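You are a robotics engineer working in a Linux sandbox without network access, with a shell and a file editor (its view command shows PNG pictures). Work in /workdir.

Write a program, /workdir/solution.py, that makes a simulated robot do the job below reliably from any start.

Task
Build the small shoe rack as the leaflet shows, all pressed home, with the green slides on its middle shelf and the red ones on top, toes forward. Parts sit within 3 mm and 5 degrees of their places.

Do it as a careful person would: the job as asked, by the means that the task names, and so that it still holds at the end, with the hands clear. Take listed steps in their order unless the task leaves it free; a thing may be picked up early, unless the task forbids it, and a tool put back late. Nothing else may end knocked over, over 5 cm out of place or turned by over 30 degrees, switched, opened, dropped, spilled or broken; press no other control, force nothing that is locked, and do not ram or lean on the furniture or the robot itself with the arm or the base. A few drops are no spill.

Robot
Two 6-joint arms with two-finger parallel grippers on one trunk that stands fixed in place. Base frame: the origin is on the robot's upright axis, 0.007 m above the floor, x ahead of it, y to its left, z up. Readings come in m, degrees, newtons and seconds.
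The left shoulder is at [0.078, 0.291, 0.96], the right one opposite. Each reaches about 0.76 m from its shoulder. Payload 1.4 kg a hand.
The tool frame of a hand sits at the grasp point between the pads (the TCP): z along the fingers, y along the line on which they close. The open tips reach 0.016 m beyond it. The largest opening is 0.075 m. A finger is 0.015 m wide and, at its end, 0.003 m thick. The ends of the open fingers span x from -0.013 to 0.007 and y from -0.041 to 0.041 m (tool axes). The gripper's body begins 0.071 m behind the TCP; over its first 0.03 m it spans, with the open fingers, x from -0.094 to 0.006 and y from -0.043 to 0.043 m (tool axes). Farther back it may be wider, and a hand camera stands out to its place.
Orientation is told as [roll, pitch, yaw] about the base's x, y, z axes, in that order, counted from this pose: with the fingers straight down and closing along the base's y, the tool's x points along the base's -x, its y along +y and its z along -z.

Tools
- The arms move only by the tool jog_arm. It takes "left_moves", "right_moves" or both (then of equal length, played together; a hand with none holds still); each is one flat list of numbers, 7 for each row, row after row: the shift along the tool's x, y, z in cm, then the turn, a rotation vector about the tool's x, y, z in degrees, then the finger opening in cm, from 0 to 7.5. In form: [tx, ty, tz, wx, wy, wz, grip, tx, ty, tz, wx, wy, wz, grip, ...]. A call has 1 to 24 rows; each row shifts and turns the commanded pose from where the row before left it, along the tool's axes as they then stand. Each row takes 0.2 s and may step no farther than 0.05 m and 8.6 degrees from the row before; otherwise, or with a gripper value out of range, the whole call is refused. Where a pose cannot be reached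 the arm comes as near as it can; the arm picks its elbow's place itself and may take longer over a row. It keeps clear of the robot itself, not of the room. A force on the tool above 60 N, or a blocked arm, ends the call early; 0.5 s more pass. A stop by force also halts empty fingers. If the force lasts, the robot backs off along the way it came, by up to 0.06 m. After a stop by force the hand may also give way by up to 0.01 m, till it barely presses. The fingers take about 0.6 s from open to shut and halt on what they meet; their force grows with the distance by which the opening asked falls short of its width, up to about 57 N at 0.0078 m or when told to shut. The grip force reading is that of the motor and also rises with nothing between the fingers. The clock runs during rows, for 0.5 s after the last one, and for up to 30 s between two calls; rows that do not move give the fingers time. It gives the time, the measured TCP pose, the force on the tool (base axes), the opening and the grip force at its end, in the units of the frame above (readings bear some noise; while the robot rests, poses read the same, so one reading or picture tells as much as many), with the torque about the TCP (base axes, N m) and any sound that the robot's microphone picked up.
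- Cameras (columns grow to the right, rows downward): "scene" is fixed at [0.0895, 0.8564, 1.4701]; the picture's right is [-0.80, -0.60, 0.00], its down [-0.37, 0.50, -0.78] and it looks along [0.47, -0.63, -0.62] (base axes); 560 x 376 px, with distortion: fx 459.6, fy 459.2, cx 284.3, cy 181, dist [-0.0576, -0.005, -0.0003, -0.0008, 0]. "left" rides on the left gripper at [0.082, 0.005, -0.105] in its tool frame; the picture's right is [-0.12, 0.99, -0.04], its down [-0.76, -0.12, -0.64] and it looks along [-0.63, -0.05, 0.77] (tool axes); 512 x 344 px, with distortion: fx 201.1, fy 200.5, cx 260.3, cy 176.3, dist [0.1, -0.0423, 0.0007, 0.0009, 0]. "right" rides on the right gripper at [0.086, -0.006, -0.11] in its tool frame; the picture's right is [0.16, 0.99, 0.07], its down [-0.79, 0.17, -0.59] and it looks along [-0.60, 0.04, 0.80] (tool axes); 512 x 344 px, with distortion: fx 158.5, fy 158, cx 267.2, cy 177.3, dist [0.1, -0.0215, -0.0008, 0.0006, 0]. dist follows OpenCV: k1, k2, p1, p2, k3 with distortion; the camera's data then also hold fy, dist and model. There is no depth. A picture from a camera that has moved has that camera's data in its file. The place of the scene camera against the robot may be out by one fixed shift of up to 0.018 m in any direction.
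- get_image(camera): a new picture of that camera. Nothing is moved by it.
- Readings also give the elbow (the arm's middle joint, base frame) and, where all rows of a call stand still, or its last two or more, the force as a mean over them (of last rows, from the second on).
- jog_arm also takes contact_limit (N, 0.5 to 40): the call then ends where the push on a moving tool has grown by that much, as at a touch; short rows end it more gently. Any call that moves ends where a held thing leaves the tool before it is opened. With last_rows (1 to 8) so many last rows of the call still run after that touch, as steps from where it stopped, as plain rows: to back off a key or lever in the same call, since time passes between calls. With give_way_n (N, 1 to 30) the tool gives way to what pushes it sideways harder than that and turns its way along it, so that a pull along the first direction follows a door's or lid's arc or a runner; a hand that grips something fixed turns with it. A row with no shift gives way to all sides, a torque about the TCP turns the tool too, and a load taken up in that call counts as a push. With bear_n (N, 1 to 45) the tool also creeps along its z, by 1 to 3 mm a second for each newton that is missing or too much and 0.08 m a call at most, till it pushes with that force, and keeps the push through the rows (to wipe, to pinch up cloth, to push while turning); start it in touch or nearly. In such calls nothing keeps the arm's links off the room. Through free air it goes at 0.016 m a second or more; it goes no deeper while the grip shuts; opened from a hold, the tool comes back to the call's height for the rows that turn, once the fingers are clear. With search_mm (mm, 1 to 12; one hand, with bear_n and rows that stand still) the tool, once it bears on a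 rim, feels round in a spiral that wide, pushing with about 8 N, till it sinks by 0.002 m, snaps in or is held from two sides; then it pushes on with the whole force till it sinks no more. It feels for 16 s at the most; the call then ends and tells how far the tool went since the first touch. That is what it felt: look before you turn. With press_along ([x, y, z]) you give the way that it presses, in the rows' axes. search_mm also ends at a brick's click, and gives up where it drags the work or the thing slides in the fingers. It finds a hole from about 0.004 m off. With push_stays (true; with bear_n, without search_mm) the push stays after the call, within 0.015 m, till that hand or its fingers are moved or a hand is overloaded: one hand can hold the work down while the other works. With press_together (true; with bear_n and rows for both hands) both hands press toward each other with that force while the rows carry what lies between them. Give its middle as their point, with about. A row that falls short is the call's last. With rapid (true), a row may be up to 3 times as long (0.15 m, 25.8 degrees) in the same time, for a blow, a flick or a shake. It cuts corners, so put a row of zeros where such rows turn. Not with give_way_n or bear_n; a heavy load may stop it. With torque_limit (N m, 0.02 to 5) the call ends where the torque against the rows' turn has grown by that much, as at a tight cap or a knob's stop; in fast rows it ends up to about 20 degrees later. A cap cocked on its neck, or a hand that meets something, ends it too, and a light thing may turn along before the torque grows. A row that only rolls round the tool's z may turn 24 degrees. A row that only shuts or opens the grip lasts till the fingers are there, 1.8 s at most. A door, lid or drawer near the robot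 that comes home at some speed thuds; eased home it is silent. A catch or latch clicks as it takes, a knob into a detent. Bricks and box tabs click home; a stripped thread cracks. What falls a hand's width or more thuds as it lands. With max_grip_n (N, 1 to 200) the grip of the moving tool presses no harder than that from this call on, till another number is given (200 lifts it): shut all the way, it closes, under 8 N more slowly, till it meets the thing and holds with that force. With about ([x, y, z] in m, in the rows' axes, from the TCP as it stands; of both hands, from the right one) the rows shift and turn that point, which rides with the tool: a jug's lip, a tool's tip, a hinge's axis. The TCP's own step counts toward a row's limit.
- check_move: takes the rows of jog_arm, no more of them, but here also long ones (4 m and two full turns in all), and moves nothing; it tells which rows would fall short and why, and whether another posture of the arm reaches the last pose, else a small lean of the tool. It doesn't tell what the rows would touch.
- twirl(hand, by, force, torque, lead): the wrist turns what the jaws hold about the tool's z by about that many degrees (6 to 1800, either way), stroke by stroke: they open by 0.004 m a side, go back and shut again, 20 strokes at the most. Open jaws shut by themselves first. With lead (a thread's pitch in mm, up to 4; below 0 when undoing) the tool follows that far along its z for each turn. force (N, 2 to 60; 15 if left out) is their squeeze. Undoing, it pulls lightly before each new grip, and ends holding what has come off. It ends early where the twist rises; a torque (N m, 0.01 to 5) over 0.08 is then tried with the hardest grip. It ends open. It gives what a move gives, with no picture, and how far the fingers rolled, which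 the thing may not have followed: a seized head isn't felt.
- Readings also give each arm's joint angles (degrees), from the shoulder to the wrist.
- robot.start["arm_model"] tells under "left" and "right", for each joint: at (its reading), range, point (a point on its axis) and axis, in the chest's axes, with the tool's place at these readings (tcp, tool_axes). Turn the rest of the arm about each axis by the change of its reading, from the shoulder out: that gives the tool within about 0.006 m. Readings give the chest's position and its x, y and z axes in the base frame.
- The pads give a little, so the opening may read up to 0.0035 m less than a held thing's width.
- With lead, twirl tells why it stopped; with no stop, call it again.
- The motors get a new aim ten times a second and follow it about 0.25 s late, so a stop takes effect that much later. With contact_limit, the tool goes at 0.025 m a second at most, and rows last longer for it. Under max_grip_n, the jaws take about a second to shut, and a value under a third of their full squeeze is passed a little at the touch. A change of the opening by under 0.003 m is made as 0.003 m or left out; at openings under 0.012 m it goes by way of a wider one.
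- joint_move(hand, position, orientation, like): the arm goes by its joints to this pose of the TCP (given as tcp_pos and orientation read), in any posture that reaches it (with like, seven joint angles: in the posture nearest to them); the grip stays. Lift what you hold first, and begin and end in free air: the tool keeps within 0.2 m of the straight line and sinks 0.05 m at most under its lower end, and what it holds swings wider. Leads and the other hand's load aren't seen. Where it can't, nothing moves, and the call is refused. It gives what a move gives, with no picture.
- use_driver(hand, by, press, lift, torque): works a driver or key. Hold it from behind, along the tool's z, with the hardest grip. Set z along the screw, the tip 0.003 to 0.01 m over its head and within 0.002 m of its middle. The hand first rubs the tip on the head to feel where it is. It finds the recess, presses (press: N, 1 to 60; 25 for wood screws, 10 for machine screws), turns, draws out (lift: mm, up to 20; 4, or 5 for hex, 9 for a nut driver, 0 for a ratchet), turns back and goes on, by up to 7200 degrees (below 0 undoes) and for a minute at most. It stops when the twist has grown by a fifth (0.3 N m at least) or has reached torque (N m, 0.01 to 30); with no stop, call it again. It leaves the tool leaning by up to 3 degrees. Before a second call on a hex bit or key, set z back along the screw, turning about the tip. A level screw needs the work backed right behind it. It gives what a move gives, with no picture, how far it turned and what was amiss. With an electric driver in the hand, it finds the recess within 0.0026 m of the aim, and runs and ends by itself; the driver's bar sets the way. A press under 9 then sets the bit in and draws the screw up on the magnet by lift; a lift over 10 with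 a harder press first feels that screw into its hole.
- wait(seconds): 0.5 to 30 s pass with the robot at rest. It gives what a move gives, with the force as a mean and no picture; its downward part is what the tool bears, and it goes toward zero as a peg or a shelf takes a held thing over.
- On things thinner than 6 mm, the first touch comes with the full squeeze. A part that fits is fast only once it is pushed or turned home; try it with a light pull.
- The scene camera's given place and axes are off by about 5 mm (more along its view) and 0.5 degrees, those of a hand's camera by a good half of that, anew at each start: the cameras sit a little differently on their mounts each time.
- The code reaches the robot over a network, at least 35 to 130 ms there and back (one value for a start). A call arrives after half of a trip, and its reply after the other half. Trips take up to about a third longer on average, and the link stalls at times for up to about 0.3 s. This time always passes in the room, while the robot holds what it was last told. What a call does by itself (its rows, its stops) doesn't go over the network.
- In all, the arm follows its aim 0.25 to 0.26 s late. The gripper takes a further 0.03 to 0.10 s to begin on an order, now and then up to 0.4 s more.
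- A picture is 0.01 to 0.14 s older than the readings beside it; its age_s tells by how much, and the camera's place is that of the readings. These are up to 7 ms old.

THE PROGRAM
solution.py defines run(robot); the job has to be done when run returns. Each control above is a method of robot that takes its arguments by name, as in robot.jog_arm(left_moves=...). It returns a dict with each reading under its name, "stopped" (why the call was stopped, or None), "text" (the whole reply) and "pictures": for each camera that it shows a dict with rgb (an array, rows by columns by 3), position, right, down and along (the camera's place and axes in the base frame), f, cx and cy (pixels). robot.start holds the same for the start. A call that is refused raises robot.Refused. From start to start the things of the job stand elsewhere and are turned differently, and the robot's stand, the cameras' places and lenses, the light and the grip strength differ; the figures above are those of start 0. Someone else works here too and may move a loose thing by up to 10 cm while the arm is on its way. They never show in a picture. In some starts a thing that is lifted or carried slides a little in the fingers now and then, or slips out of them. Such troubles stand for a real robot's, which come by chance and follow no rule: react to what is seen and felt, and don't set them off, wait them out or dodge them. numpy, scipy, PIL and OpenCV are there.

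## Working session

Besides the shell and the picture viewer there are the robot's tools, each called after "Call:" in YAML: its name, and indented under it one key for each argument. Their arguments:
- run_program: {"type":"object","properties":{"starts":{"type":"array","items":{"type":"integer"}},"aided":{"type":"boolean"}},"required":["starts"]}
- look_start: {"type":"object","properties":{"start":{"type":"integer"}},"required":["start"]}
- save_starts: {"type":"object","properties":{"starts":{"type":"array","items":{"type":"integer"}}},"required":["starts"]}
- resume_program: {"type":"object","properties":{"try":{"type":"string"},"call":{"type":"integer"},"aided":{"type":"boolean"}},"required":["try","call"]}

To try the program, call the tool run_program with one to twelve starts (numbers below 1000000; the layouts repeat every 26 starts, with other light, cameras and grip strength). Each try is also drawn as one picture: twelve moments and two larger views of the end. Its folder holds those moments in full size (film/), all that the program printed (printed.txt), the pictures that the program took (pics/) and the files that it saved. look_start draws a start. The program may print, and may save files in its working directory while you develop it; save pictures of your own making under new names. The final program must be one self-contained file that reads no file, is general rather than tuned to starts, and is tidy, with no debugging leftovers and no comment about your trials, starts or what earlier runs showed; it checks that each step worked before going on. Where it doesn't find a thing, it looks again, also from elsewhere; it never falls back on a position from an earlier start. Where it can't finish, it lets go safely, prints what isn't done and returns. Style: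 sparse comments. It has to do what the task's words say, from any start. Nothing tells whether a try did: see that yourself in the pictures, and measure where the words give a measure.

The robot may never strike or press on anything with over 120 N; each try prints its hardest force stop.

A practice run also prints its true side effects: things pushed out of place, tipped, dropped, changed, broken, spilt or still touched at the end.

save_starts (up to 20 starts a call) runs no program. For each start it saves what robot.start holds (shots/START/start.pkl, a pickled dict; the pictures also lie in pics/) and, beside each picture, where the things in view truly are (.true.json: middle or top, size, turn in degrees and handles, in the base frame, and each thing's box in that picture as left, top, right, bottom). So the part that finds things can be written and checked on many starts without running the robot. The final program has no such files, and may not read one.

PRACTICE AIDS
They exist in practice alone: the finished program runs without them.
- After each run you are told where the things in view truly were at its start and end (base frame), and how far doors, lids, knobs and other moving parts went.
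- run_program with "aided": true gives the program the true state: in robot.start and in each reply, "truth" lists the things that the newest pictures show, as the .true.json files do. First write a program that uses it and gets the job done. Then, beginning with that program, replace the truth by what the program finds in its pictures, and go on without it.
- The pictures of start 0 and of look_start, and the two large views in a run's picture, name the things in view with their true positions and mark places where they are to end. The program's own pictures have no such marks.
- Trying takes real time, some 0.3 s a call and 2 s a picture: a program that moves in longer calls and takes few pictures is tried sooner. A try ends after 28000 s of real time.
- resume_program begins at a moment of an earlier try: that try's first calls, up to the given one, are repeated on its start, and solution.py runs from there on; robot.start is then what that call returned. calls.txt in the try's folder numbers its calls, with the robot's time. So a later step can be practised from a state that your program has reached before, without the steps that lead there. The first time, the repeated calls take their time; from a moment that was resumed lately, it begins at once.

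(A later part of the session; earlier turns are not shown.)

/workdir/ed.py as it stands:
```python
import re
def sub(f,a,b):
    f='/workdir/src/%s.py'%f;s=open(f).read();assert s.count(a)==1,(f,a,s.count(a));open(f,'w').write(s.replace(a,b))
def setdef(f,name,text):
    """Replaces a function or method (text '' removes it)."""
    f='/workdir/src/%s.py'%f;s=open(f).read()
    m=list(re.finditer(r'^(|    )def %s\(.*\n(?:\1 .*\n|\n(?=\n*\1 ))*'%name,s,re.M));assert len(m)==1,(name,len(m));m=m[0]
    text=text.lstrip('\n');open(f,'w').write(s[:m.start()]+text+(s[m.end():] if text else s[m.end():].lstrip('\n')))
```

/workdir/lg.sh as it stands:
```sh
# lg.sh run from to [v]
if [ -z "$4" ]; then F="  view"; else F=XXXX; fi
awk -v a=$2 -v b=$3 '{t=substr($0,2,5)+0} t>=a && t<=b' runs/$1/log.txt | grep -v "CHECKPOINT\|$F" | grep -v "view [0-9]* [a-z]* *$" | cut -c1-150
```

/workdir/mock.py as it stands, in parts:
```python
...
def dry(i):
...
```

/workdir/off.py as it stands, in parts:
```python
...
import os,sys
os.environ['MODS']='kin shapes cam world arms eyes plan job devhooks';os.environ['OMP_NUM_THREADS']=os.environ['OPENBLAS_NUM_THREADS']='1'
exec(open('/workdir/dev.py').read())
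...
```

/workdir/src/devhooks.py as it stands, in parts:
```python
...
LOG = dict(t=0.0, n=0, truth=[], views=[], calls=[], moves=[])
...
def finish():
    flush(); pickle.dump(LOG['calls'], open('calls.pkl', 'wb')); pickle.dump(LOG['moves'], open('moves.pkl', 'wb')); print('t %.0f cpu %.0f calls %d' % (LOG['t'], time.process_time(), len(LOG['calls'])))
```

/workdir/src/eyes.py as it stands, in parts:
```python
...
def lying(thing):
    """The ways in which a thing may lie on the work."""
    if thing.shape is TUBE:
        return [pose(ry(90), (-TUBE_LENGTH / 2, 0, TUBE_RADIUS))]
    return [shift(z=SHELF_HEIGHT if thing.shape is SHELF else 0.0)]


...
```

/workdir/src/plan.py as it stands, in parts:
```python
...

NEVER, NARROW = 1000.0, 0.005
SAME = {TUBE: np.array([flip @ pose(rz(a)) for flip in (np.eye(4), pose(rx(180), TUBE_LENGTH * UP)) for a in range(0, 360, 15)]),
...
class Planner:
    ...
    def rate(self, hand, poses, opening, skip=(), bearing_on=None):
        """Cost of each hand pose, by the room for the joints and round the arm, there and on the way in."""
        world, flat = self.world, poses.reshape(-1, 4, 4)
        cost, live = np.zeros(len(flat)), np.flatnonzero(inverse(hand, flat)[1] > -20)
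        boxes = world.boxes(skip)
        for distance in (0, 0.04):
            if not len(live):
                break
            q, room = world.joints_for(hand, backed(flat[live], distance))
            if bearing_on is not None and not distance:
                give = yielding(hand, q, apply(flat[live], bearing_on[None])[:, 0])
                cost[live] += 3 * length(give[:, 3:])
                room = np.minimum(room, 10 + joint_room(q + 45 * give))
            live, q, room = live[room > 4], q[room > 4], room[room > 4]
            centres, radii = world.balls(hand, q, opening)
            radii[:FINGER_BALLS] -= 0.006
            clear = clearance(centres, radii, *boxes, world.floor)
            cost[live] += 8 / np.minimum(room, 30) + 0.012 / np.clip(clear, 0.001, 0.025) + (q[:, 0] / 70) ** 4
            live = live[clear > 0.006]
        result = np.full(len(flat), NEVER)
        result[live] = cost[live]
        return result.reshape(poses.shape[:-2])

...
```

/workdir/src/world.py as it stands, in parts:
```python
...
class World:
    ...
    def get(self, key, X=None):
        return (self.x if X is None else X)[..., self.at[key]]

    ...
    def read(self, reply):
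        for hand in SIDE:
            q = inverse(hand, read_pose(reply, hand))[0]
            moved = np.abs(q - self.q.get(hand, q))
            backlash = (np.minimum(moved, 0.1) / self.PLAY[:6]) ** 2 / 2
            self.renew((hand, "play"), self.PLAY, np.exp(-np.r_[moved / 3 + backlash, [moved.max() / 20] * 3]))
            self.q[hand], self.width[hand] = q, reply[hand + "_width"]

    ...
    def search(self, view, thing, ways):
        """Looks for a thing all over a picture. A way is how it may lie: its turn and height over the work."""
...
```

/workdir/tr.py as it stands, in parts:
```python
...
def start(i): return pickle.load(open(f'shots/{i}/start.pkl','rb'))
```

Call:
run_program:
  starts: [130,131,132,137,142,144,145,147,148,149,150,153]
  aided: true

```text
start 130: the program ran to its end; ended at 1111 s after 856 calls; force stops 0; side effects: none; picture: runs/036_start130/film.png
truly, at the start (base frame, m): small blue shelf middle [0.548, 0.076, 0.759], turned -88.0 degrees; small green slide middle [0.398, 0.409, 0.769], turned 28.0 degrees; small green slide middle [0.543, 0.46, 0.769], turned -178.0 degrees; small red slide middle [0.446, -0.339, 0.769], turned 9.0 degrees; small red slide middle [0.615, -0.324, 0.769], turned 12.0 degrees; small cream shelf middle [0.532, -0.167, 0.759], turned 0.0 degrees; small pink shelf middle [0.466, 0.303, 0.759], turned -165.0 degrees; short tube middle [0.405, -0.053, 0.811], turned 18.0 degrees; short tube middle [0.359, -0.055, 0.811], turned 171.0 degrees; short tube middle [0.402, 0.014, 0.811], turned 82.0 degrees; short tube middle [0.356, 0.012, 0.811], turned -16.0 degrees; short tube middle [0.399, 0.081, 0.811], turned -179.0 degrees; short tube middle [0.353, 0.079,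 0.811], turned 3.0 degrees; short tube middle [0.396, 0.148, 0.811], turned -175.0 degrees; short tube middle [0.35, 0.146, 0.811], turned -59.0 degrees; tube block middle [0.378, 0.046, 0.757], turned 93.0 degrees
truly, at the end (base frame, m): small blue shelf middle [0.549, 0.075, 0.759], turned -89.0 degrees; small green slide middle [0.547, 0.129, 0.922], turned -178.0 degrees; small green slide middle [0.551, 0.022, 0.922], turned -178.0 degrees; small red slide middle [0.55, 0.021, 1.047], turned -178.0 degrees; small red slide middle [0.548, 0.13, 1.047], turned -178.0 degrees; small cream shelf middle [0.549, 0.075, 0.884], turned -88.0 degrees; small pink shelf middle [0.549, 0.075, 1.009], turned 91.0 degrees; short tube middle [0.612, -0.056, 0.823], turned -43.0 degrees; short tube middle [0.492, -0.059, 0.823], turned 123.0 degrees; short tube middle [0.606, 0.209, 0.823], turned 156.0 degrees; short tube middle [0.492, -0.059, 0.948], turned -62.0 degrees; short tube middle [0.485, 0.206, 0.823], turned -179.0 degrees; short tube middle [0.485, 0.206, 0.948], turned 92.0 degrees; short tube middle [0.613, -0.055, 0.948], turned 124.0 degrees; short tube middle [0.606, 0.209, 0.948], turned 15.0 degrees
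DONE
['the green slide lies off its place', "the red slide isn't seen where it should be"]
t 1111 cpu 147 calls 856

start 131: the program ran to its end; ended at 1239 s after 967 calls; force stops 0; side effects: none; picture: runs/036_start131/film.png
truly, at the start (base frame, m): small blue shelf middle [0.575, 0.02, 0.762], turned -112.0 degrees; small green slide middle [0.519, 0.422, 0.772], turned 8.0 degrees; small green slide middle [0.567, -0.358, 0.772], turned 155.0 degrees; small red slide middle [0.7, 0.388, 0.772], turned 173.0 degrees; small red slide middle [0.41, -0.319, 0.772], turned 16.0 degrees; small cream shelf middle [0.579, 0.269, 0.762], turned -9.0 degrees; small pink shelf middle [0.532, -0.217, 0.762], turned -18.0 degrees; short tube middle [0.467, 0.157, 0.815], turned -175.0 degrees; short tube middle [0.51, 0.14, 0.815], turned 137.0 degrees; short tube middle [0.442, 0.094, 0.815], turned 102.0 degrees; short tube middle [0.485, 0.077, 0.815], turned 43.0 degrees; short tube middle [0.417, 0.031, 0.815], turned 92.0 degrees; short tube middle [0.46, 0.014, 0.815], turned 175.0 degrees; short tube middle [0.392, -0.032, 0.815], turned 71.0 degrees; short tube middle [0.435, -0.049, 0.815], turned 85.0 degrees
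truly, at the end (base frame, m): small blue shelf middle [0.561, 0.023, 0.762], turned -112.0 degrees; small green slide middle [0.58, 0.073, 0.927], turned 159.0 degrees; small green slide middle [0.54, -0.027, 0.927], turned 159.0 degrees; small red slide middle [0.581, 0.074, 1.052], turned 158.0 degrees; small red slide middle [0.541, -0.028, 1.052], turned 158.0 degrees; small cream shelf middle [0.561, 0.023, 0.888], turned -112.0 degrees; small pink shelf middle [0.561, 0.023, 1.013], turned 68.0 degrees; short tube middle [0.666, 0.124, 0.826], turned -130.0 degrees; short tube middle [0.554, 0.169, 0.826], turned -178.0 degrees; short tube middle [0.568, -0.123, 0.826], turned 71.0 degrees; short tube middle [0.554, 0.169, 0.952], turned 13.0 degrees; short tube middle [0.455, -0.078, 0.826], turned 107.0 degrees; short tube middle [0.568, -0.123, 0.952], turned -140.0 degrees; short tube middle [0.666, 0.124, 0.952], turned 86.0 degrees; short tube middle [0.455, -0.078, 0.952], turned 174.0 degrees
DONE
['a move ended early: stopped in row 9 (left hand): ', 'the red slide lies off its place']
t 1239 cpu 152 calls 967

start 132: the program ran to its end; ended at 1056 s after 767 calls; force stops 0; side effects: none; picture: runs/036_start132/film.png
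truly, at the start (base frame, m): small blue shelf middle [0.568, -0.034, 0.763], turned -93.0 degrees; small green slide middle [0.398, -0.421, 0.775], turned 7.0 degrees; small green slide middle [0.559, -0.445, 0.775], turned -162.0 degrees; small red slide middle [0.461, 0.385, 0.775], turned -139.0 degrees; small red slide middle [0.592, 0.37, 0.775], turned 12.0 degrees; small cream shelf middle [0.484, 0.224, 0.763], turned 4.0 degrees; small pink shelf middle [0.445, -0.292, 0.758], turned -180.0 degrees; short tube middle [0.421, -0.15, 0.822], turned -12.0 degrees; short tube middle [0.37, -0.15, 0.822], turned 81.0 degrees; short tube middle [0.422, -0.075, 0.822], turned -69.0 degrees; short tube middle [0.37, -0.074, 0.822], turned -57.0 degrees; short tube middle [0.423, 0.0, 0.822], turned -10.0 degrees; short tube middle [0.371, 0.001, 0.822], turned 33.0 degrees; short tube middle [0.424, 0.076, 0.822], turned -135.0 degrees; short tube middle [0.372, 0.076, 0.822], turned -146.0 degrees; tube block middle [0.397, -0.037, 0.761], turned 89.0 degrees
truly, at the end (base frame, m): small blue shelf middle [0.565, -0.032, 0.763], turned -93.0 degrees; small green slide middle [0.561, -0.092, 0.947], turned 177.0 degrees; small green slide middle [0.568, 0.028, 0.947], turned 177.0 degrees; small red slide middle [0.569, 0.03, 1.087], turned 177.0 degrees; small red slide middle [0.561, -0.09, 1.087], turned 177.0 degrees; small cream shelf middle [0.565, -0.032, 0.904], turned -93.0 degrees; small pink shelf middle [0.565, -0.032, 1.044], turned -93.0 degrees; short tube middle [0.489, -0.176, 0.976], turned -74.0 degrees; short tube middle [0.624, -0.184, 0.976], turned 49.0 degrees; short tube middle [0.505, 0.12, 0.976], turned -11.0 degrees; short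 tube middle [0.489, -0.176, 0.835], turned -30.0 degrees; short tube middle [0.641, 0.113, 0.976], turned 2.0 degrees; short tube middle [0.624, -0.184, 0.835], turned -30.0 degrees; short tube middle [0.64, 0.113, 0.835], turned -48.0 degrees; short tube middle [0.505, 0.12, 0.835], turned -60.0 degrees; tube block middle [0.399, -0.036, 0.761], turned 90.0 degrees
DONE
[]
t 1056 cpu 132 calls 767

start 137: the program did not end by itself; ended at 964 s after 747 calls; force stops 0; side effects: none; picture: runs/036_start137/film.png
truly, at the start (base frame, m): small blue shelf middle [0.552, -0.068, 0.767], turned -71.0 degrees; small green slide middle [0.426, -0.48, 0.776], turned 39.0 degrees; small green slide middle [0.539, 0.322, 0.776], turned 20.0 degrees; small red slide middle [0.379, 0.284, 0.776], turned 171.0 degrees; small red slide middle [0.726, -0.424, 0.776], turned 4.0 degrees; small cream shelf middle [0.472, 0.172, 0.767], turned -163.0 degrees; small pink shelf middle [0.524, -0.311, 0.767], turned -161.0 degrees; short tube middle [0.415, -0.195, 0.817], turned -93.0 degrees; short tube middle [0.371, -0.2, 0.817], turned -144.0 degrees; short tube middle [0.408, -0.131, 0.817], turned -152.0 degrees; short tube middle [0.364, -0.135, 0.817], turned -7.0 degrees; short tube middle [0.402, -0.066, 0.817], turned 72.0 degrees; short tube middle [0.357, -0.071, 0.817], turned -176.0 degrees; short tube middle [0.395, -0.002, 0.817], turned 161.0 degrees; short tube middle [0.351, -0.006, 0.817], turned 52.0 degrees; tube block middle [0.383, -0.101, 0.765], turned 96.0 degrees
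truly, at the end (base frame, m): small blue shelf middle [0.55, -0.062, 0.767], turned -71.0 degrees; small green slide middle [0.533, -0.013, 0.924], turned -161.0 degrees; small green slide middle [0.567, -0.111, 0.924], turned -161.0 degrees; small red slide middle [0.471, 0.184, 0.776], turned -147.0 degrees; small red slide middle [0.727, -0.424, 0.776], turned 4.0 degrees; small cream shelf middle [0.55, -0.062, 0.887], turned 109.0 degrees; small pink shelf middle [0.55, -0.062, 1.007], turned -71.0 degrees; short tube middle [0.454, 0.04, 0.949], turned -125.0 degrees; short tube middle [0.537, -0.201, 0.949], turned 140.0 degrees; short tube middle [0.563, 0.078, 0.949], turned -93.0 degrees; short tube middle [0.454, 0.04, 0.828], turned -8.0 degrees; short tube middle [0.537, -0.201, 0.828], turned 100.0 degrees; short tube middle [0.647, -0.163, 0.949], turned 166.0 degrees; short tube middle [0.564, 0.078, 0.828], turned 126.0 degrees; rack board middle [0.5, -0.058, 0.747], turned -81.0 degrees; tube block middle [0.387, -0.1, 0.765], turned 96.0 degrees

start 142: the program ran to its end; ended at 1124 s after 776 calls; force stops 0; side effects: none; picture: runs/036_start142/film.png
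truly, at the start (base frame, m): small blue shelf middle [0.505, -0.05, 0.774], turned -76.0 degrees; small green slide middle [0.634, -0.411, 0.784], turned 55.0 degrees; small green slide middle [0.482, -0.449, 0.784], turned 34.0 degrees; small red slide middle [0.431, 0.323, 0.784], turned -170.0 degrees; small red slide middle [0.258, 0.293, 0.784], turned -157.0 degrees; small cream shelf middle [0.392, 0.182, 0.774], turned 14.0 degrees; small pink shelf middle [0.454, -0.314, 0.768], turned -163.0 degrees; short tube middle [0.417, -0.184, 0.83], turned 152.0 degrees; short tube middle [0.37, -0.2, 0.83], turned 111.0 degrees; short tube middle [0.394, -0.115, 0.83], turned 26.0 degrees; short tube middle [0.347, -0.132, 0.83], turned -2.0 degrees; short tube middle [0.37, -0.047, 0.83], turned 22.0 degrees; short tube middle [0.323, -0.063, 0.83], turned 29.0 degrees; short tube middle [0.346, 0.022, 0.83], turned 3.0 degrees; short tube middle [0.299, 0.006, 0.83], turned -32.0 degrees; tube block middle [0.358, -0.089, 0.772], turned 109.0 degrees
truly, at the end (base frame, m): small blue shelf middle [0.483, -0.043, 0.774], turned -75.0 degrees; small green slide middle [0.498, -0.098, 0.95], turned -166.0 degrees; small green slide middle [0.468, 0.013, 0.95], turned -164.0 degrees; small red slide middle [0.467, 0.014, 1.085], turned -165.0 degrees; small red slide middle [0.497, -0.1, 1.085], turned -165.0 degrees; small cream shelf middle [0.483, -0.043, 0.909], turned -75.0 degrees; small pink shelf middle [0.483, -0.043, 1.044], turned -75.0 degrees; short tube middle [0.383, 0.079, 0.978], turned -137.0 degrees; short tube middle [0.509, 0.112, 0.978], turned 137.0 degrees; short tube middle [0.456, -0.197, 0.978], turned 52.0 degrees; short tube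 middle [0.582, -0.164, 0.978], turned -51.0 degrees; short tube middle [0.457, -0.197, 0.843], turned -16.0 degrees; short tube middle [0.383, 0.079, 0.843], turned 54.0 degrees; short tube middle [0.582, -0.164, 0.843], turned -91.0 degrees; short tube middle [0.509, 0.112, 0.843], turned 99.0 degrees; tube block middle [0.36, -0.089, 0.772], turned 109.0 degrees
DONE
[]
t 1123 cpu 208 calls 776

start 144: the program ran to its end; ended at 1320 s after 1043 calls; force stops 0; side effects: none; picture: runs/036_start144/film.png
truly, at the start (base frame, m): small blue shelf middle [0.536, -0.182, 0.772], turned -91.0 degrees; small green slide middle [0.58, -0.578, 0.783], turned -20.0 degrees; small green slide middle [0.591, 0.212, 0.783], turned -174.0 degrees; small red slide middle [0.403, 0.236, 0.783], turned 169.0 degrees; small red slide middle [0.402, -0.574, 0.783], turned 170.0 degrees; small cream shelf middle [0.477, -0.439, 0.772], turned -1.0 degrees; small pink shelf middle [0.48, 0.083, 0.772], turned 177.0 degrees; short tube middle [0.403, -0.294, 0.83], turned 143.0 degrees; short tube middle [0.352, -0.293, 0.83], turned -86.0 degrees; short tube middle [0.403, -0.219, 0.83], turned 77.0 degrees; short tube middle [0.352, -0.219, 0.83], turned 82.0 degrees; short tube middle [0.403, -0.144, 0.83], turned -158.0 degrees; short tube middle [0.352, -0.144, 0.83], turned 32.0 degrees; short tube middle [0.403, -0.069, 0.83], turned -9.0 degrees; short tube middle [0.352, -0.069, 0.83], turned 22.0 degrees; tube block middle [0.377, -0.181, 0.77], turned 90.0 degrees
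truly, at the end (base frame, m): small blue shelf middle [0.536, -0.182, 0.772], turned -92.0 degrees; small green slide middle [0.534, -0.242, 0.954], turned 178.0 degrees; small green slide middle [0.539, -0.121, 0.954], turned -179.0 degrees; small red slide middle [0.533, -0.241, 1.093], turned 179.0 degrees; small red slide middle [0.539, -0.122, 1.093], turned 178.0 degrees; small cream shelf middle [0.536, -0.182, 0.911], turned -92.0 degrees; small pink shelf middle [0.536, -0.182, 1.05], turned 88.0 degrees; short tube middle [0.608, -0.037, 0.843], turned -72.0 degrees; short tube middle [0.473, -0.033, 0.843], turned 45.0 degrees; short tube middle [0.465, -0.327, 0.843], turned 110.0 degrees; short tube middle [0.599, -0.331, 0.982], turned 156.0 degrees; short tube middle [0.607, -0.037, 0.982], turned -60.0 degrees; short tube middle [0.465, -0.327, 0.982], turned -26.0 degrees; short tube middle [0.473, -0.033, 0.982], turned -9.0 degrees; tube block middle [0.381, -0.18, 0.77], turned 90.0 degrees; rack board middle [0.479, -0.18, 0.75], turned -91.0 degrees
DONE
['the green slide lies off its place', 'the green slide lies off its place', 'the green slide lies off its place', 'the red slide lies off its place']
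t 1320 cpu 172 calls 1043

start 145: the program ran to its end; ended at 992 s after 748 calls; force stops 0; side effects: none; picture: runs/036_start145/film.png
truly, at the start (base frame, m): small blue shelf middle [0.54, 0.143, 0.757], turned -91.0 degrees; small green slide middle [0.342, 0.513, 0.766], turned -111.0 degrees; small green slide middle [0.394, -0.256, 0.766], turned -133.0 degrees; small red slide middle [0.513, 0.558, 0.766], turned -10.0 degrees; small red slide middle [0.562, -0.245, 0.766], turned -10.0 degrees; small cream shelf middle [0.495, -0.107, 0.757], turned -2.0 degrees; small pink shelf middle [0.447, 0.367, 0.757], turned -163.0 degrees; short tube middle [0.381, 0.03, 0.807], turned 103.0 degrees; short tube middle [0.336, 0.026, 0.807], turned -60.0 degrees; short tube middle [0.375, 0.095, 0.807], turned -6.0 degrees; short tube middle [0.33, 0.091, 0.807], turned -130.0 degrees; short tube middle [0.369, 0.16, 0.807], turned -28.0 degrees; short tube middle [0.324, 0.156, 0.807], turned 136.0 degrees; short tube middle [0.363, 0.225, 0.807], turned 82.0 degrees; short tube middle [0.319, 0.221, 0.807], turned -91.0 degrees; tube block middle [0.35, 0.125, 0.755], turned 95.0 degrees
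truly, at the end (base frame, m): small blue shelf middle [0.54, 0.143, 0.757], turned -91.0 degrees; small green slide middle [0.538, 0.09, 0.916], turned 179.0 degrees; small green slide middle [0.539, 0.195, 0.916], turned 179.0 degrees; small red slide middle [0.539, 0.09, 1.037], turned 179.0 degrees; small red slide middle [0.541, 0.195, 1.037], turned 179.0 degrees; small cream shelf middle [0.54, 0.143, 0.878], turned 89.0 degrees; small pink shelf middle [0.54, 0.143, 0.999], turned 89.0 degrees; short tube middle [0.595, 0.013, 0.819], turned 157.0 degrees; short tube middle [0.484, 0.272, 0.94], turned 69.0 degrees; short tube middle [0.601, 0.27, 0.819], turned 93.0 degrees; short tube middle [0.478, 0.016, 0.819], turned -88.0 degrees; short tube middle [0.484, 0.272, 0.819], turned -4.0 degrees; short tube middle [0.479, 0.015, 0.94], turned -170.0 degrees; short tube middle [0.601, 0.27, 0.94], turned 166.0 degrees; short tube middle [0.596, 0.013, 0.94], turned -82.0 degrees; tube block middle [0.353, 0.124, 0.755], turned 95.0 degrees
DONE
[]
t 992 cpu 133 calls 748

start 147: the program ran to its end; ended at 1065 s after 818 calls; force stops 0; side effects: none; picture: runs/036_start147/film.png
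truly, at the start (base frame, m): small blue shelf middle [0.442, 0.171, 0.763], turned -93.0 degrees; small green slide middle [0.314, -0.231, 0.773], turned 20.0 degrees; small green slide middle [0.282, 0.541, 0.773], turned 179.0 degrees; small red slide middle [0.428, 0.553, 0.773], turned -13.0 degrees; small red slide middle [0.482, -0.228, 0.773], turned 14.0 degrees; small cream shelf middle [0.345, 0.412, 0.763], turned -174.0 degrees; small pink shelf middle [0.401, -0.082, 0.763], turned 176.0 degrees; short tube middle [0.237, 0.252, 0.819], turned 30.0 degrees; short tube middle [0.286, 0.265, 0.818], turned 14.0 degrees; short tube middle [0.246, 0.188, 0.818], turned -166.0 degrees; short tube middle [0.295, 0.194, 0.818], turned 21.0 degrees; short tube middle [0.255, 0.117, 0.818], turned -161.0 degrees; short tube middle [0.303, 0.123, 0.818], turned 109.0 degrees; short tube middle [0.263, 0.046, 0.818], turned -103.0 degrees; short tube middle [0.312, 0.052, 0.818], turned -156.0 degrees; tube block middle [0.275, 0.155, 0.761], turned -83.0 degrees
truly, at the end (base frame, m): small blue shelf middle [0.443, 0.172, 0.763], turned -93.0 degrees; small green slide middle [0.446, 0.228, 0.937], turned 177.0 degrees; small green slide middle [0.441, 0.115, 0.937], turned 177.0 degrees; small red slide middle [0.441, 0.116, 1.069], turned 177.0 degrees; small red slide middle [0.445, 0.231, 1.069], turned 178.0 degrees; small cream shelf middle [0.443, 0.172, 0.896], turned -93.0 degrees; small pink shelf middle [0.443, 0.172, 1.028], turned 87.0 degrees; short tube middle [0.515, 0.31, 0.831], turned 68.0 degrees; short tube middle [0.5, 0.029, 0.831], turned -87.0 degrees; short tube middle [0.387, 0.316, 0.831], turned -131.0 degrees; short tube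 middle [0.372, 0.035, 0.831], turned -20.0 degrees; short tube middle [0.514, 0.31, 0.963], turned -66.0 degrees; short tube middle [0.5, 0.029, 0.963], turned 129.0 degrees; short tube middle [0.386, 0.316, 0.963], turned -8.0 degrees; short tube middle [0.372, 0.035, 0.963], turned -151.0 degrees; tube block middle [0.279, 0.154, 0.761], turned -83.0 degrees
DONE
["the hands can't meet", "the hands can't meet", "the hands can't meet", "the hands can't meet"]
t 1065 cpu 168 calls 818

start 148: the program ran to its end; ended at 1057 s after 825 calls; force stops 0; side effects: none; picture: runs/036_start148/film.png
truly, at the start (base frame, m): small blue shelf middle [0.486, 0.059, 0.772], turned -95.0 degrees; small green slide middle [0.367, 0.477, 0.782], turned 18.0 degrees; small green slide middle [0.297, -0.328, 0.782], turned 58.0 degrees; small red slide middle [0.555, 0.442, 0.782], turned -178.0 degrees; small red slide middle [0.473, -0.364, 0.782], turned 169.0 degrees; small cream shelf middle [0.457, 0.323, 0.772], turned 175.0 degrees; small pink shelf middle [0.39, -0.173, 0.772], turned -3.0 degrees; short tube middle [0.334, -0.047, 0.828], turned -7.0 degrees; short tube middle [0.285, -0.043, 0.828], turned -110.0 degrees; short tube middle [0.34, 0.026, 0.828], turned 121.0 degrees; short tube middle [0.29, 0.029, 0.828], turned -74.0 degrees; short tube middle [0.345, 0.098, 0.828], turned -165.0 degrees; short tube middle [0.295, 0.102, 0.828], turned -41.0 degrees; short tube middle [0.35, 0.171, 0.828], turned 161.0 degrees; short tube middle [0.3, 0.174, 0.828], turned 55.0 degrees; tube block middle [0.317, 0.064, 0.769], turned 86.0 degrees
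truly, at the end (base frame, m): small blue shelf middle [0.484, 0.056, 0.772], turned -94.0 degrees; small green slide middle [0.48, -0.002, 0.948], turned 176.0 degrees; small green slide middle [0.488, 0.114, 0.948], turned 177.0 degrees; small red slide middle [0.479, -0.003, 1.084], turned 176.0 degrees; small red slide middle [0.487, 0.113, 1.084], turned 176.0 degrees; small cream shelf middle [0.484, 0.056, 0.907], turned -94.0 degrees; small pink shelf middle [0.484, 0.056, 1.042], turned 86.0 degrees; short tube middle [0.409, -0.082, 0.976], turned -82.0 degrees; short tube middle [0.429, 0.203, 0.976], turned 10.0 degrees; short tube middle [0.539, -0.091, 0.976], turned 75.0 degrees; short tube middle [0.559, 0.194, 0.976], turned 61.0 degrees; short tube middle [0.41, -0.082, 0.841], turned -136.0 degrees; short tube middle [0.429, 0.203, 0.841], turned -116.0 degrees; short tube middle [0.54, -0.091, 0.841], turned -169.0 degrees; short tube middle [0.559, 0.194, 0.841], turned 145.0 degrees
DONE
[]
t 1057 cpu 145 calls 825

start 149: the program ran to its end; ended at 992 s after 800 calls; force stops 0; side effects: none; picture: runs/036_start149/film.png
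truly, at the start (base frame, m): small blue shelf middle [0.501, -0.133, 0.758], turned -105.0 degrees; small green slide middle [0.405, -0.533, 0.768], turned -120.0 degrees; small green slide middle [0.264, -0.487, 0.768], turned -34.0 degrees; small red slide middle [0.496, 0.271, 0.768], turned 175.0 degrees; small red slide middle [0.658, 0.224, 0.768], turned -176.0 degrees; small cream shelf middle [0.517, 0.129, 0.758], turned 159.0 degrees; small pink shelf middle [0.397, -0.373, 0.758], turned -10.0 degrees; short tube middle [0.363, -0.205, 0.812], turned -92.0 degrees; short tube middle [0.315, -0.197, 0.812], turned 66.0 degrees; short tube middle [0.375, -0.135, 0.812], turned -11.0 degrees; short tube middle [0.327, -0.127, 0.812], turned -71.0 degrees; short tube middle [0.387, -0.066, 0.812], turned -65.0 degrees; short tube middle [0.339, -0.058, 0.812], turned 97.0 degrees; short tube middle [0.399, 0.003, 0.812], turned -34.0 degrees; short tube middle [0.351, 0.011, 0.812], turned -8.0 degrees; tube block middle [0.357, -0.097, 0.756], turned 80.0 degrees
truly, at the end (base frame, m): small blue shelf middle [0.506, -0.135, 0.758], turned -105.0 degrees; small green slide middle [0.52, -0.08, 0.929], turned 164.0 degrees; small green slide middle [0.492, -0.188, 0.929], turned 165.0 degrees; small red slide middle [0.52, -0.08, 1.06], turned 164.0 degrees; small red slide middle [0.49, -0.189, 1.06], turned 164.0 degrees; small cream shelf middle [0.506, -0.135, 0.889], turned 75.0 degrees; small pink shelf middle [0.506, -0.135, 1.019], turned 74.0 degrees; short tube middle [0.53, -0.285, 0.956], turned -143.0 degrees; short tube middle [0.604, -0.018, 0.956], turned 46.0 degrees; short tube middle [0.482, 0.016, 0.956], turned 17.0 degrees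; short tube middle [0.409, -0.252, 0.825], turned 149.0 degrees; short tube middle [0.408, -0.252, 0.956], turned -130.0 degrees; short tube middle [0.53, -0.285, 0.825], turned 121.0 degrees; short tube middle [0.604, -0.018, 0.825], turned -86.0 degrees; short tube middle [0.482, 0.016, 0.825], turned 61.0 degrees; tube block middle [0.36, -0.096, 0.756], turned 81.0 degrees
DONE
["the red slide isn't seen where it should be"]
t 992 cpu 126 calls 800

start 150: the program ran to its end; ended at 1057 s after 840 calls; force stops 0; side effects: none; picture: runs/036_start150/film.png
truly, at the start (base frame, m): small blue shelf middle [0.581, -0.169, 0.775], turned -88.0 degrees; small green slide middle [0.382, 0.212, 0.785], turned 17.0 degrees; small green slide middle [0.448, -0.533, 0.785], turned -160.0 degrees; small red slide middle [0.574, 0.198, 0.785], turned 5.0 degrees; small red slide middle [0.622, -0.565, 0.785], turned -147.0 degrees; small cream shelf middle [0.524, -0.407, 0.775], turned 179.0 degrees; small pink shelf middle [0.527, 0.081, 0.775], turned 1.0 degrees; short tube middle [0.388, -0.045, 0.829], turned 25.0 degrees; short tube middle [0.436, -0.046, 0.829], turned 56.0 degrees; short tube middle [0.386, -0.114, 0.829], turned 133.0 degrees; short tube middle [0.433, -0.116, 0.829], turned -89.0 degrees; short tube middle [0.383, -0.184, 0.829], turned -116.0 degrees; short tube middle [0.431, -0.185, 0.829], turned 137.0 degrees; short tube middle [0.381, -0.253, 0.829], turned 57.0 degrees; short tube middle [0.428, -0.255, 0.829], turned 47.0 degrees; tube block middle [0.408, -0.15, 0.773], turned -92.0 degrees
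truly, at the end (base frame, m): small blue shelf middle [0.578, -0.17, 0.775], turned -86.0 degrees; small green slide middle [0.581, -0.225, 0.944], turned -176.0 degrees; small green slide middle [0.575, -0.115, 0.944], turned -176.0 degrees; small red slide middle [0.575, -0.115, 1.073], turned -176.0 degrees; small red slide middle [0.583, -0.227, 1.073], turned -177.0 degrees; small cream shelf middle [0.578, -0.17, 0.904], turned -86.0 degrees; small pink shelf middle [0.578, -0.17, 1.033], turned -86.0 degrees; short tube middle [0.507, -0.038, 0.97], turned 16.0 degrees; short tube middle [0.526, -0.311, 0.97], turned 77.0 degrees; short tube middle [0.631, -0.03, 0.97], turned 48.0 degrees; short tube middle [0.65, -0.303, 0.97], turned -99.0 degrees; short tube middle [0.507, -0.038, 0.841], turned -124.0 degrees; short tube middle [0.525, -0.311, 0.841], turned 143.0 degrees; short tube middle [0.632, -0.03, 0.841], turned 62.0 degrees; tube block middle [0.416, -0.147, 0.773], turned -93.0 degrees; rack board middle [0.524, -0.171, 0.755], turned -88.0 degrees
DONE
[]
t 1057 cpu 120 calls 840

start 153: the program ran to its end; ended at 987 s after 763 calls; force stops 0; side effects: none; picture: runs/036_start153/film.png
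truly, at the start (base frame, m): small blue shelf middle [0.537, 0.07, 0.774], turned -97.0 degrees; small green slide middle [0.539, -0.299, 0.785], turned -10.0 degrees; small green slide middle [0.338, -0.291, 0.785], turned 175.0 degrees; small red slide middle [0.438, 0.471, 0.785], turned -175.0 degrees; small red slide middle [0.631, 0.44, 0.785], turned 154.0 degrees; small cream shelf middle [0.513, 0.321, 0.774], turned 173.0 degrees; small pink shelf middle [0.453, -0.166, 0.774], turned 173.0 degrees; short tube middle [0.348, 0.187, 0.831], turned -6.0 degrees; short tube middle [0.398, 0.187, 0.831], turned -153.0 degrees; short tube middle [0.348, 0.115, 0.831], turned -95.0 degrees; short tube middle [0.398, 0.114, 0.831], turned -88.0 degrees; short tube middle [0.348, 0.042, 0.831], turned -23.0 degrees; short tube middle [0.397, 0.042, 0.831], turned -7.0 degrees; short tube middle [0.347, -0.031, 0.831], turned 44.0 degrees; short tube middle [0.397, -0.031, 0.831], turned -14.0 degrees; tube block middle [0.373, 0.078, 0.772], turned -90.0 degrees
truly, at the end (base frame, m): small blue shelf middle [0.507, 0.078, 0.774], turned -96.0 degrees; small green slide middle [0.513, 0.136, 0.951], turned 175.0 degrees; small green slide middle [0.501, 0.021, 0.951], turned 175.0 degrees; small red slide middle [0.502, 0.021, 1.086], turned 174.0 degrees; small red slide middle [0.512, 0.136, 1.086], turned 174.0 degrees; small cream shelf middle [0.507, 0.078, 0.909], turned 84.0 degrees; small pink shelf middle [0.507, 0.078, 1.044], turned -96.0 degrees; short tube middle [0.558, -0.071, 0.843], turned 3.0 degrees; short tube middle [0.586, 0.214, 0.843], turned -99.0 degrees; short tube middle [0.456, 0.227, 0.843], turned -101.0 degrees; short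 tube middle [0.428, -0.058, 0.843], turned -63.0 degrees; short tube middle [0.558, -0.071, 0.978], turned -88.0 degrees; short tube middle [0.428, -0.058, 0.978], turned 33.0 degrees; short tube middle [0.586, 0.214, 0.978], turned 83.0 degrees; short tube middle [0.456, 0.227, 0.978], turned -64.0 degrees
DONE
['a move ended early: stopped in row 6 (left hand): ', 'a move ended early: stopped in row 6 (right hand):']
t 987 cpu 108 calls 763
```

```bash
cd /workdir; cat runs/036_start137/printed.txt | tail -5; tail -12 runs/036_start137/log.txt | cut -c1-150; tail -4 runs/036_start137/calls.txt | cut -c1-200; ls -la --time-style=full-iso runs/036_start137 | sort -k6,7 | tail -5; grep -h "ROBOT" runs/036*/log.txt | grep -v "None \['heard: snap'\]" | cut -c1-330; df -h /workdir | tail -1; free -m
```

```text
[  941 #732]   view 360 left bl2(130,0.80,0.9) re6(108,0.93,0.3)
[  941 #732]   view 361 scene bl2(315,0.92,0.3) cr1(104,0.93,0.2) pi0(478,0.96,2.1) re6(64,0.93,0.4)
[  943 #735]   view 362 left bl2(88,0.73,0.5) cr1(73,0.75,0.9) re6(101,0.91,0.6)
[  943 #735]   view 363 scene bl2(342,0.92,0.4) cr1(121,0.93,0.2) pi0(486,0.96,1.4) re6(58,0.94,0.3)
[  946 #738]   view 364 left bl2(77,0.75,0.8) re6(71,0.76,1.8)
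[  946 #738]   view 365 scene bl2(358,0.91,0.3) cr1(140,0.95,0.2) pi0(496,0.97,1.0) re6(49,0.96,0.1)
[  946 #738] grip miss [-1.3  0.2  2. ] [ 0.09 -0.19  0.09] nudge 0.0 75.0
[  950 #740] width 0.0415 0.05186487933975895
[  952 #741] > put_down left 
[  957 #743]   view 366 left bl2(108,0.82,0.8) re6(36,0.64,1.1)
[  957 #743] slip [-0.6 -0.3  0.1] [-0.04  0.1  -0.17]
[  959 #744] > release left
744 958.9 s jog_arm
745 960.1 s jog_arm
746 961.5 s jog_arm
747 963.9 s jog_arm
-rw-r--r--  1 agent agent  768690 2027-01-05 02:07:52.553245899 +0000 v366.pkl
-rw-r--r--  1 agent agent  158390 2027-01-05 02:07:52.695917571 +0000 o366.jpg
-rw-r--r--  1 agent agent   44548 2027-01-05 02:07:54.347051026 +0000 log.txt
drwxr-xr-x  2 agent agent    4096 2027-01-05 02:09:21.827054716 +0000 film
drwxr-xr-x  4 agent agent   20480 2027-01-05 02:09:22.007054723 +0000 .
[ 1022 #800] ROBOT stopped in row 9 (left hand): the held thing left the tool; the commanded pose is now the measured one ['heard: thud']
[  240 #187] ROBOT stopped in row 6 (left hand): the held thing left the tool; the commanded pose is now the measured one []
[  743 #573] ROBOT stopped in row 6 (right hand): the held thing left the tool; the commanded pose is now the measured one []
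/dev/vda        252G   27G   55G  33% /
               total        used        free      shared  buff/cache   available
Mem:            3984         344        3671          13         186        3640
Swap:              0           0           0
```

```bash
cd /workdir && python - <<'E'
from ed import *
sub('plan','''        world, flat = self.world, poses.reshape(-1, 4, 4)
''','''        world, flat = self.world, poses.reshape(-1, 4, 4)
        if len(flat) > BATCH:
            batches = np.array_split(flat, 1 + len(flat) // BATCH)
            return np.concatenate([self.rate(hand, batch, opening, skip, bearing_on) for batch in batches]).reshape(poses.shape[:-2])
''')
sub('plan','NEVER, NARROW = 1000.0, 0.005','NEVER, NARROW, BATCH = 1000.0, 0.005, 5000')
sub('devhooks',"print('t %.0f cpu %.0f calls %d' % (LOG['t'], time.process_time(), len(LOG['calls'])))","import resource; print('cpu %.0f MB %d' % (time.process_time(), resource.getrusage(0).ru_maxrss // 1024))")
E
cat > t24.py <<'E'
import sys;sys.argv=sys.argv[:1]
exec(open('mock.py').read())
import tracemalloc;tracemalloc.start();PK={}
def wr(c,n):
    f=getattr(c,n)
    def g(*a,**k):
        tracemalloc.reset_peak();r=f(*a,**k);PK[n]=max(PK.get(n,0),tracemalloc.get_traced_memory()[1]>>20);return r
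    setattr(c,n,g)
for n in 'pick pushes meeting station'.split(): wr(Planner,n)
wr(Eyes,'vantage');wr(Arms,'route');wr(World,'search');wr(World,'candidates')
j=dry(17);w=j.world
for t in w.things[2:5]: w.search(w.lens['scene'],t,lying(t))
print(PK)
E
python t24.py; bash lg.sh 036_start147 690 830 | grep -v "seen\|slip" | head -40
```

```text
17 l23 l17 l11 l11 l-6 | l14 | r14 l15 | l42 l30 l30 l42 | | r14 l89 | l14 l37 | r24 l37 | | | 492s sim 140s cpu
{'pick': 35, 'route': 220, 'vantage': 150, 'pushes': 21, 'station': 34, 'meeting': 69, 'candidates': 85, 'search': 85}
[  695 #566] > hand_over left 
[  695 #566] TROUBLE the hands can't meet
[  695 #566] > draw_back
[  706 #576] > hand_over left 
[  706 #576] TROUBLE the hands can't meet
[  706 #576] > draw_back
[  717 #586] > hand_over left 
[  717 #586] TROUBLE the hands can't meet
[  717 #586] > draw_back
[  727 #596] > hand_over left 
[  733 #602] > take right pink shelf2 tilt 90
[  745 #614] grip miss [0.8 1.7 0.8] [-0.18 -0.02 -0.04] nudge 0.0 40.0
[  748 #616] width 0.0198 0.01736714592363119
[  748 #616] > release left
[  764 #626] > watch left  
[  788 #649] landed beside
[  798 #661] > release right
[  810 #666] push left 30.379778100377052 [0.003 0.    0.016]
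[  817 #672] push miss [ 0.3  0.4 -0.6] [0.1  0.27 0.12]
[  819 #673] push right 87.09433133897392 [0.003 0.    0.016]
[  827 #679] push miss [ 0.3 -1.5 -0.5] [ 0.14 -0.03  0.01]
```

```bash
cd /workdir && bash lg.sh 036_start153 236 262 v | cut -c1-170| head -30; echo; bash lg.sh 036_start153 738 760 | head; echo; bash lg.sh 036_start131 1005 1060 | head -20
```

```text
[  237 #187] width 0.0131 0.013943047915772363
[  240 #187] ROBOT stopped in row 6 (left hand): the held thing left the tool; the commanded pose is now the measured one []
[  240 #188] TROUBLE a move ended early: stopped in row 6 (left hand): the held thing left the tool; the commanded pose is now the measured one
[  240 #188] > draw_back
[  240 #188] > release left
[  249 #198]   view 93 scene bl0(140,0.90,0.1) S:cr1=578,1.00 gr4(75,0.94,0.2) re6(122,0.95,0.2) re7(129,0.98,0.2)
[  249 #198]   view 94 left cr1(585,0.99,1.2) bl0(506,0.97,0.4) pi2(243,0.98,0.3) BL3(455,0.89,0.2) gr4(61,0.87,0.5) re6(115,0.98,0.2) re7(100,0.93,1.
[  249 #198]   view 95 right pi2(565,1.00,0.7) bl0(282,0.97,0.3) cr1(204,0.98,0.3) BL3(424,0.94,0.7) gr4(103,0.90,0.9) gr5(105,0.85,0.5) re6(51,0.93,0
[  249 #198] > take left cream shelf1 tilt 15
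[  254 #201]   view 96 left bl0(252,0.97,1.7) cr1(391,0.97,1.1)
[  254 #201]   view 97 scene bl0(155,1.00,0.1) cr1(249,0.99,0.2) pi2(484,1.00,0.2)
[  256 #204]   view 98 left bl0(222,0.93,0.9) cr1(359,0.94,2.2)
[  256 #204]   view 99 scene bl0(190,1.00,0.1) cr1(238,1.00,0.4) pi2(494,1.00,0.2)
[  259 #207]   view 100 left bl0(184,0.93,1.0) cr1(319,0.97,1.1)
[  259 #207]   view 101 scene bl0(264,1.00,0.1) cr1(225,1.00,0.5) pi2(500,1.00,0.1)
[  259 #207] grip miss [-0.7  0.8 -0.2] [-0.02  0.1   0.11] nudge 0.0 26.0
[  261 #208] width 0.0129 0.013945822710966461

[  740 #572] grip miss [-0.1  1.2  0.5] [-0.03  0.19 -0.09] nudge 0.0 26.0
[  741 #573] width 0.013 0.013931742944154769
[  743 #573] ROBOT stopped in row 6 (right hand): the held thing left the tool; the commanded pose is now the measured one []
[  743 #574] TROUBLE a move ended early: stopped in row 6 (right hand): the held thing left the tool; the commanded pose is now the measured one
[  743 #574] > draw_back
[  745 #576] > release right
[  757 #585] > take right pink shelf2 tilt 15

[ 1008 #795] grip miss [-3.1  2.7 -0.9] [-0.14 -0.41  0.11] nudge 0.0 75.0
[ 1013 #797] width 0.0377 0.05411049973517231
[ 1018 #800] slip [0.7 0.1 0.1] [0.27 0.15 0.32]
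[ 1022 #800] ROBOT stopped in row 9 (left hand): the held thing left the tool; the commanded pose is now the measured one ['heard: thud']
[ 1022 #801] TROUBLE a move ended early: stopped in row 9 (left hand): the held thing left the tool; the commanded pose is now the measured one
[ 1022 #801] > draw_back
[ 1022 #801] > release left
[ 1038 #812] > take left red slide6 tilt 49
[ 1047 #821] grip miss [ 0.1  0.3 -0.1] [-0.18 -0.04  0.42] nudge 0.0 75.0
[ 1051 #822] width 0.0378 0.05411184804912963
[ 1056 #825] slip [-0.9  0.1 -0.4] [ 0.06  0.17 -0.12]
[ 1058 #827] slip [-0.7  0.1 -0.6] [ 0.11  0.29 -0.04]
[ 1060 #829] slip [-0.7  0.2 -0.6] [ 0.22  0.25 -0.01]
[ 1060 #829] > watch right  
```

```bash
cd /workdir && python - <<'E'
import pickle
for run,h,r in (('036_start153','left',range(185,191)),('036_start153','right',range(571,577)),('036_start131','left',range(796,804))):
    C=pickle.load(open(f'runs/{run}/calls.pkl','rb'))
    for i in r:
        c=C[i]
        if 'time' in c: print(i+1,c['time'],c[h+'_tcp_pos'],c[h+'_orientation'],c[h+'_width'],c[h+'_grasp_force'],c[h+'_contact_force'])
    print()
E
for r in runs/03[1246]*; do echo $r $(grep "] slip" $r/log.txt | sed 's/.*slip \[\([^]]*\)\] \[\([^]]*\)\]/\1 \2/' | awk '{d=sqrt($1*$1+$2*$2+$3*$3);a=sqrt($4*$4+$5*$5+$6*$6); if(d>5||a>4) printf "%.0f/%.0f ",d,a}'); done | awk 'NF>1'; bash lg.sh 036_start131 1015 1040 v | grep view | cut -c1-140
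```

```text
186 235.8 [0.5268, 0.3881, 0.7898] [0.4, 0.5, -7.9] 0.0263 0.1 [0.0, -0.2, 0.7]
187 237.2 [0.5264, 0.3892, 0.7898] [0.5, 0.6, -7.9] 0.0131 51.3 [3.0, 0.1, 4.0]
188 239.5 [0.5248, 0.3864, 0.8402] [0.3, 0.9, -8.0] 0.0 36.5 [-1.2, -0.1, -0.3]
189 240.3 [0.5256, 0.3861, 0.841] [0.4, 0.7, -8.0] 0.0 37.0 [-2.0, 0.2, -0.1]
190 241.8 [0.5252, 0.3858, 0.8401] [0.3, 0.9, -8.1] 0.0 36.5 [0.4, -0.3, -0.7]
191 243.2 [0.525, 0.3853, 0.8397] [0.3, 1.0, -8.1] 0.015 0.0 [3.3, 0.0, 1.2]

573 741.4 [0.445, -0.233, 0.7865] [-0.8, -12.0, -7.6] 0.013 51.1 [-2.5, -0.2, 1.4]
574 743.3 [0.4444, -0.2317, 0.8539] [-0.8, -12.1, -7.4] 0.0 38.4 [0.6, -0.5, -2.3]
575 744.2 [0.4437, -0.232, 0.8536] [-0.8, -12.0, -7.4] 0.0 38.0 [0.3, 0.3, 0.2]
576 745.4 [0.4437, -0.232, 0.8536] [-0.8, -12.0, -7.4] 0.0 38.9 [0.4, 0.2, 0.2]
577 746.2 [0.4437, -0.232, 0.8536] [-0.8, -12.0, -7.4] 0.0 38.5 [-0.1, -0.2, -0.2]

797 1013.0 [0.6861, 0.3904, 0.7695] [-2.1, -48.6, -3.3] 0.0377 20.1 [-0.6, -0.4, 5.4]
798 1015.0 [0.6866, 0.3925, 0.8093] [-2.0, -48.8, -3.2] 0.0372 20.6 [-0.1, 0.5, -1.5]
799 1017.8 [0.6681, 0.3169, 0.9664] [-2.5, -46.3, -2.6] 0.0372 21.4 [3.9, 0.3, -0.8]
801 1021.8 [0.5782, 0.2527, 1.111] [-2.0, -44.1, -2.2] 0.001 0.1 [-0.5, -1.1, -1.8]
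802 1022.6 [0.5787, 0.253, 1.1126] [-2.0, -44.4, -2.1] 0.0 43.6 [-2.5, 0.0, -1.6]
803 1023.9 [0.5785, 0.2539, 1.1112] [-2.0, -44.2, -2.0] 0.0 44.2 [-1.3, -0.1, -0.7]
804 1025.3 [0.578, 0.2546, 1.109] [-2.1, -43.8, -1.9] 0.015 0.1 [3.4, -0.1, 2.0]

runs/031_start1 5/2 5/2
runs/031_start28 2/12
runs/031_start5 1/5 1/5 6/1
runs/031_start8 3/10
runs/032_start59 6/9 1/7
runs/032_start64 2/6 1/5
runs/032_start67 5/0 5/0 5/0
runs/032_start70 5/1
runs/032_start71 6/3 7/3 7/3
runs/034_start108 12/3
runs/034_start125 6/1 6/1 6/2
runs/036_start142 3/5 4/4 4/5
runs/036_start145 8/7 8/8
runs/036_start147 54/1
runs/036_start149 6/2 6/3 7/3
[ 1018 #800]   view 423 left re6(33,0.87,0.9)
[ 1032 #811]   view 424 scene pi0(581,1.00,0.3) cr1(74,0.78,0.4) gr4(61,0.94,0.2) S:re6=False re7(146,1.00,0.2)
[ 1032 #811]   view 425 left bl2(500,0.92,0.4) cr1(120,0.83,0.4) BL3(135,0.98,0.6) gr4(89,0.82,0.7) gr5(49,0.72,0.6) S:re6=112,1.00
[ 1032 #811]   view 426 right bl2(350,0.92,0.9) pi0(277,0.79,1.5) cr1(117,0.82,0.3) BL3(129,1.00,0.4) gr4(85,0.89,0.5) gr5(67,0.83,0.6) re6(
```

```bash
cd /workdir && grep -n "slip \[ *-\?5[0-9]\|slip \[.* -\?5[0-9]\." runs/036_start147/log.txt; bash lg.sh 036_start147 640 696 v | cut -c1-130 | tail -32
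```

```text
470:[  683 #556] slip [-53.9  -0.7   0.2] [-0.66  0.07  0.18]
[  655 #532]   view 257 scene bl1(254,0.91,0.2) cr0(181,0.89,0.2)
[  655 #532] slip [0.  0.2 0. ] [ 0.06 -0.12 -0.1 ]
[  655 #532] > take left pink shelf2 tilt 90
[  660 #536]   view 258 left !pi2(70,0.46,0.8) !pi2(155,0.72,0.5) !pi2(157,0.73,0.4)
[  660 #536]   view 259 right pi2(261,0.79,0.2) !pi2(262,0.79,0.1) !pi2(262,0.79,0.1)
[  660 #536]   view 260 scene bl1(260,0.93,0.1) cr0(182,0.90,0.2) !pi2(64,0.46,0.3) !pi2(67,0.46,0.2) !pi2(67,0.46,0.1)
[  663 #540]   view 261 left !pi2(136,0.66,0.4) !pi2(151,0.76,0.6) !pi2(157,0.78,1.2)
[  663 #540]   view 262 right pi2(262,0.79,0.1) !pi2(262,0.79,0.0) !pi2(262,0.79,0.0)
[  663 #540]   view 263 scene bl1(256,0.91,0.1) cr0(179,0.88,0.2) !pi2(61,0.45,0.3) !pi2(62,0.46,0.1) !pi2(62,0.46,0.1)
[  666 #544]   view 264 left pi2(106,0.68,1.4) !pi2(107,0.70,0.6) !pi2(6,0.05,2.7) !pi2(107,0.71,0.5)
[  666 #544]   view 265 right pi2(254,0.78,0.9) pi2(252,0.77,0.2) !pi2(253,0.77,0.1) !pi2(254,0.78,0.0)
[  666 #544]   view 266 scene bl1(251,0.90,0.1) cr0(184,0.91,0.2) !pi2(48,0.39,0.3) !pi2(46,0.38,0.3) !pi2(46,0.40,0.3) !pi2(34,0.
[  666 #544] grip miss [1.4 1.2 1.9] [0.05 0.35 0.1 ] nudge 0.0 40.0
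[  670 #546] width 0.0198 0.017366114373186
[  670 #546] > release right
[  680 #553]   view 267 left pi2(68,0.84,1.2) pi2(67,0.84,0.2) pi2(67,0.84,0.1) pi2(67,0.84,0.0)
[  680 #553]   view 268 scene bl1(250,0.89,0.1) cr0(183,0.91,0.2) !pi2(250,0.53,0.3) !pi2(231,0.52,0.4) !pi2(224,0.52,0.3) !pi2(28
[  680 #553] slip [ 0.3 -0.3 -1. ] [-0.64  0.64  0.23]
[  683 #556]   view 269 left bl1(84,0.77,1.0) cr0(182,0.90,1.0) pi2(67,0.84,0.3) pi2(67,0.84,0.1) pi2(67,0.84,0.0) pi2(74,0.76,2.8
[  683 #556]   view 270 scene bl1(251,0.90,0.1) cr0(168,0.89,0.1) !pi2(340,0.59,0.7) !pi2(341,0.59,0.7) !pi2(340,0.59,0.4) pi2(555
[  683 #556] slip [-53.9  -0.7   0.2] [-0.66  0.07  0.18]
[  683 #556] > hand_over left 
[  683 #556] TROUBLE the hands can't meet
[  683 #556] > draw_back
[  687 #561]   view 271 scene pi2(558,0.99,0.7) bl1(253,0.90,0.2) cr0(175,0.90,0.2) BL3(187,1.00,0.3) gr4(102,0.88,0.3) gr5(102,0.
[  687 #561]   view 272 left cr0(194,0.90,0.9) pi2(81,0.83,1.2) bl1(88,0.79,0.1) gr4(94,0.82,0.5) gr5(95,0.90,1.4)
[  691 #565]   view 274 scene pi2(561,0.99,0.4) bl1(255,0.91,0.1) cr0(179,0.92,0.1) BL3(187,1.00,0.1) gr4(98,0.85,0.1) gr5(105,0.8
[  691 #565]   view 275 left cr0(192,0.91,0.3) bl1(90,0.80,0.1) pi2(80,0.82,0.4) gr4(91,0.79,0.2) gr5(96,0.91,0.5)
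[  691 #565]   view 276 right bl1(246,0.94,0.6) cr0(118,0.84,0.6) pi2(58,0.78,0.8) BL3(122,0.95,0.9) gr4(84,0.86,0.8) gr5(81,0.96,
[  695 #566] > hand_over left 
[  695 #566] TROUBLE the hands can't meet
[  695 #566] > draw_back
```

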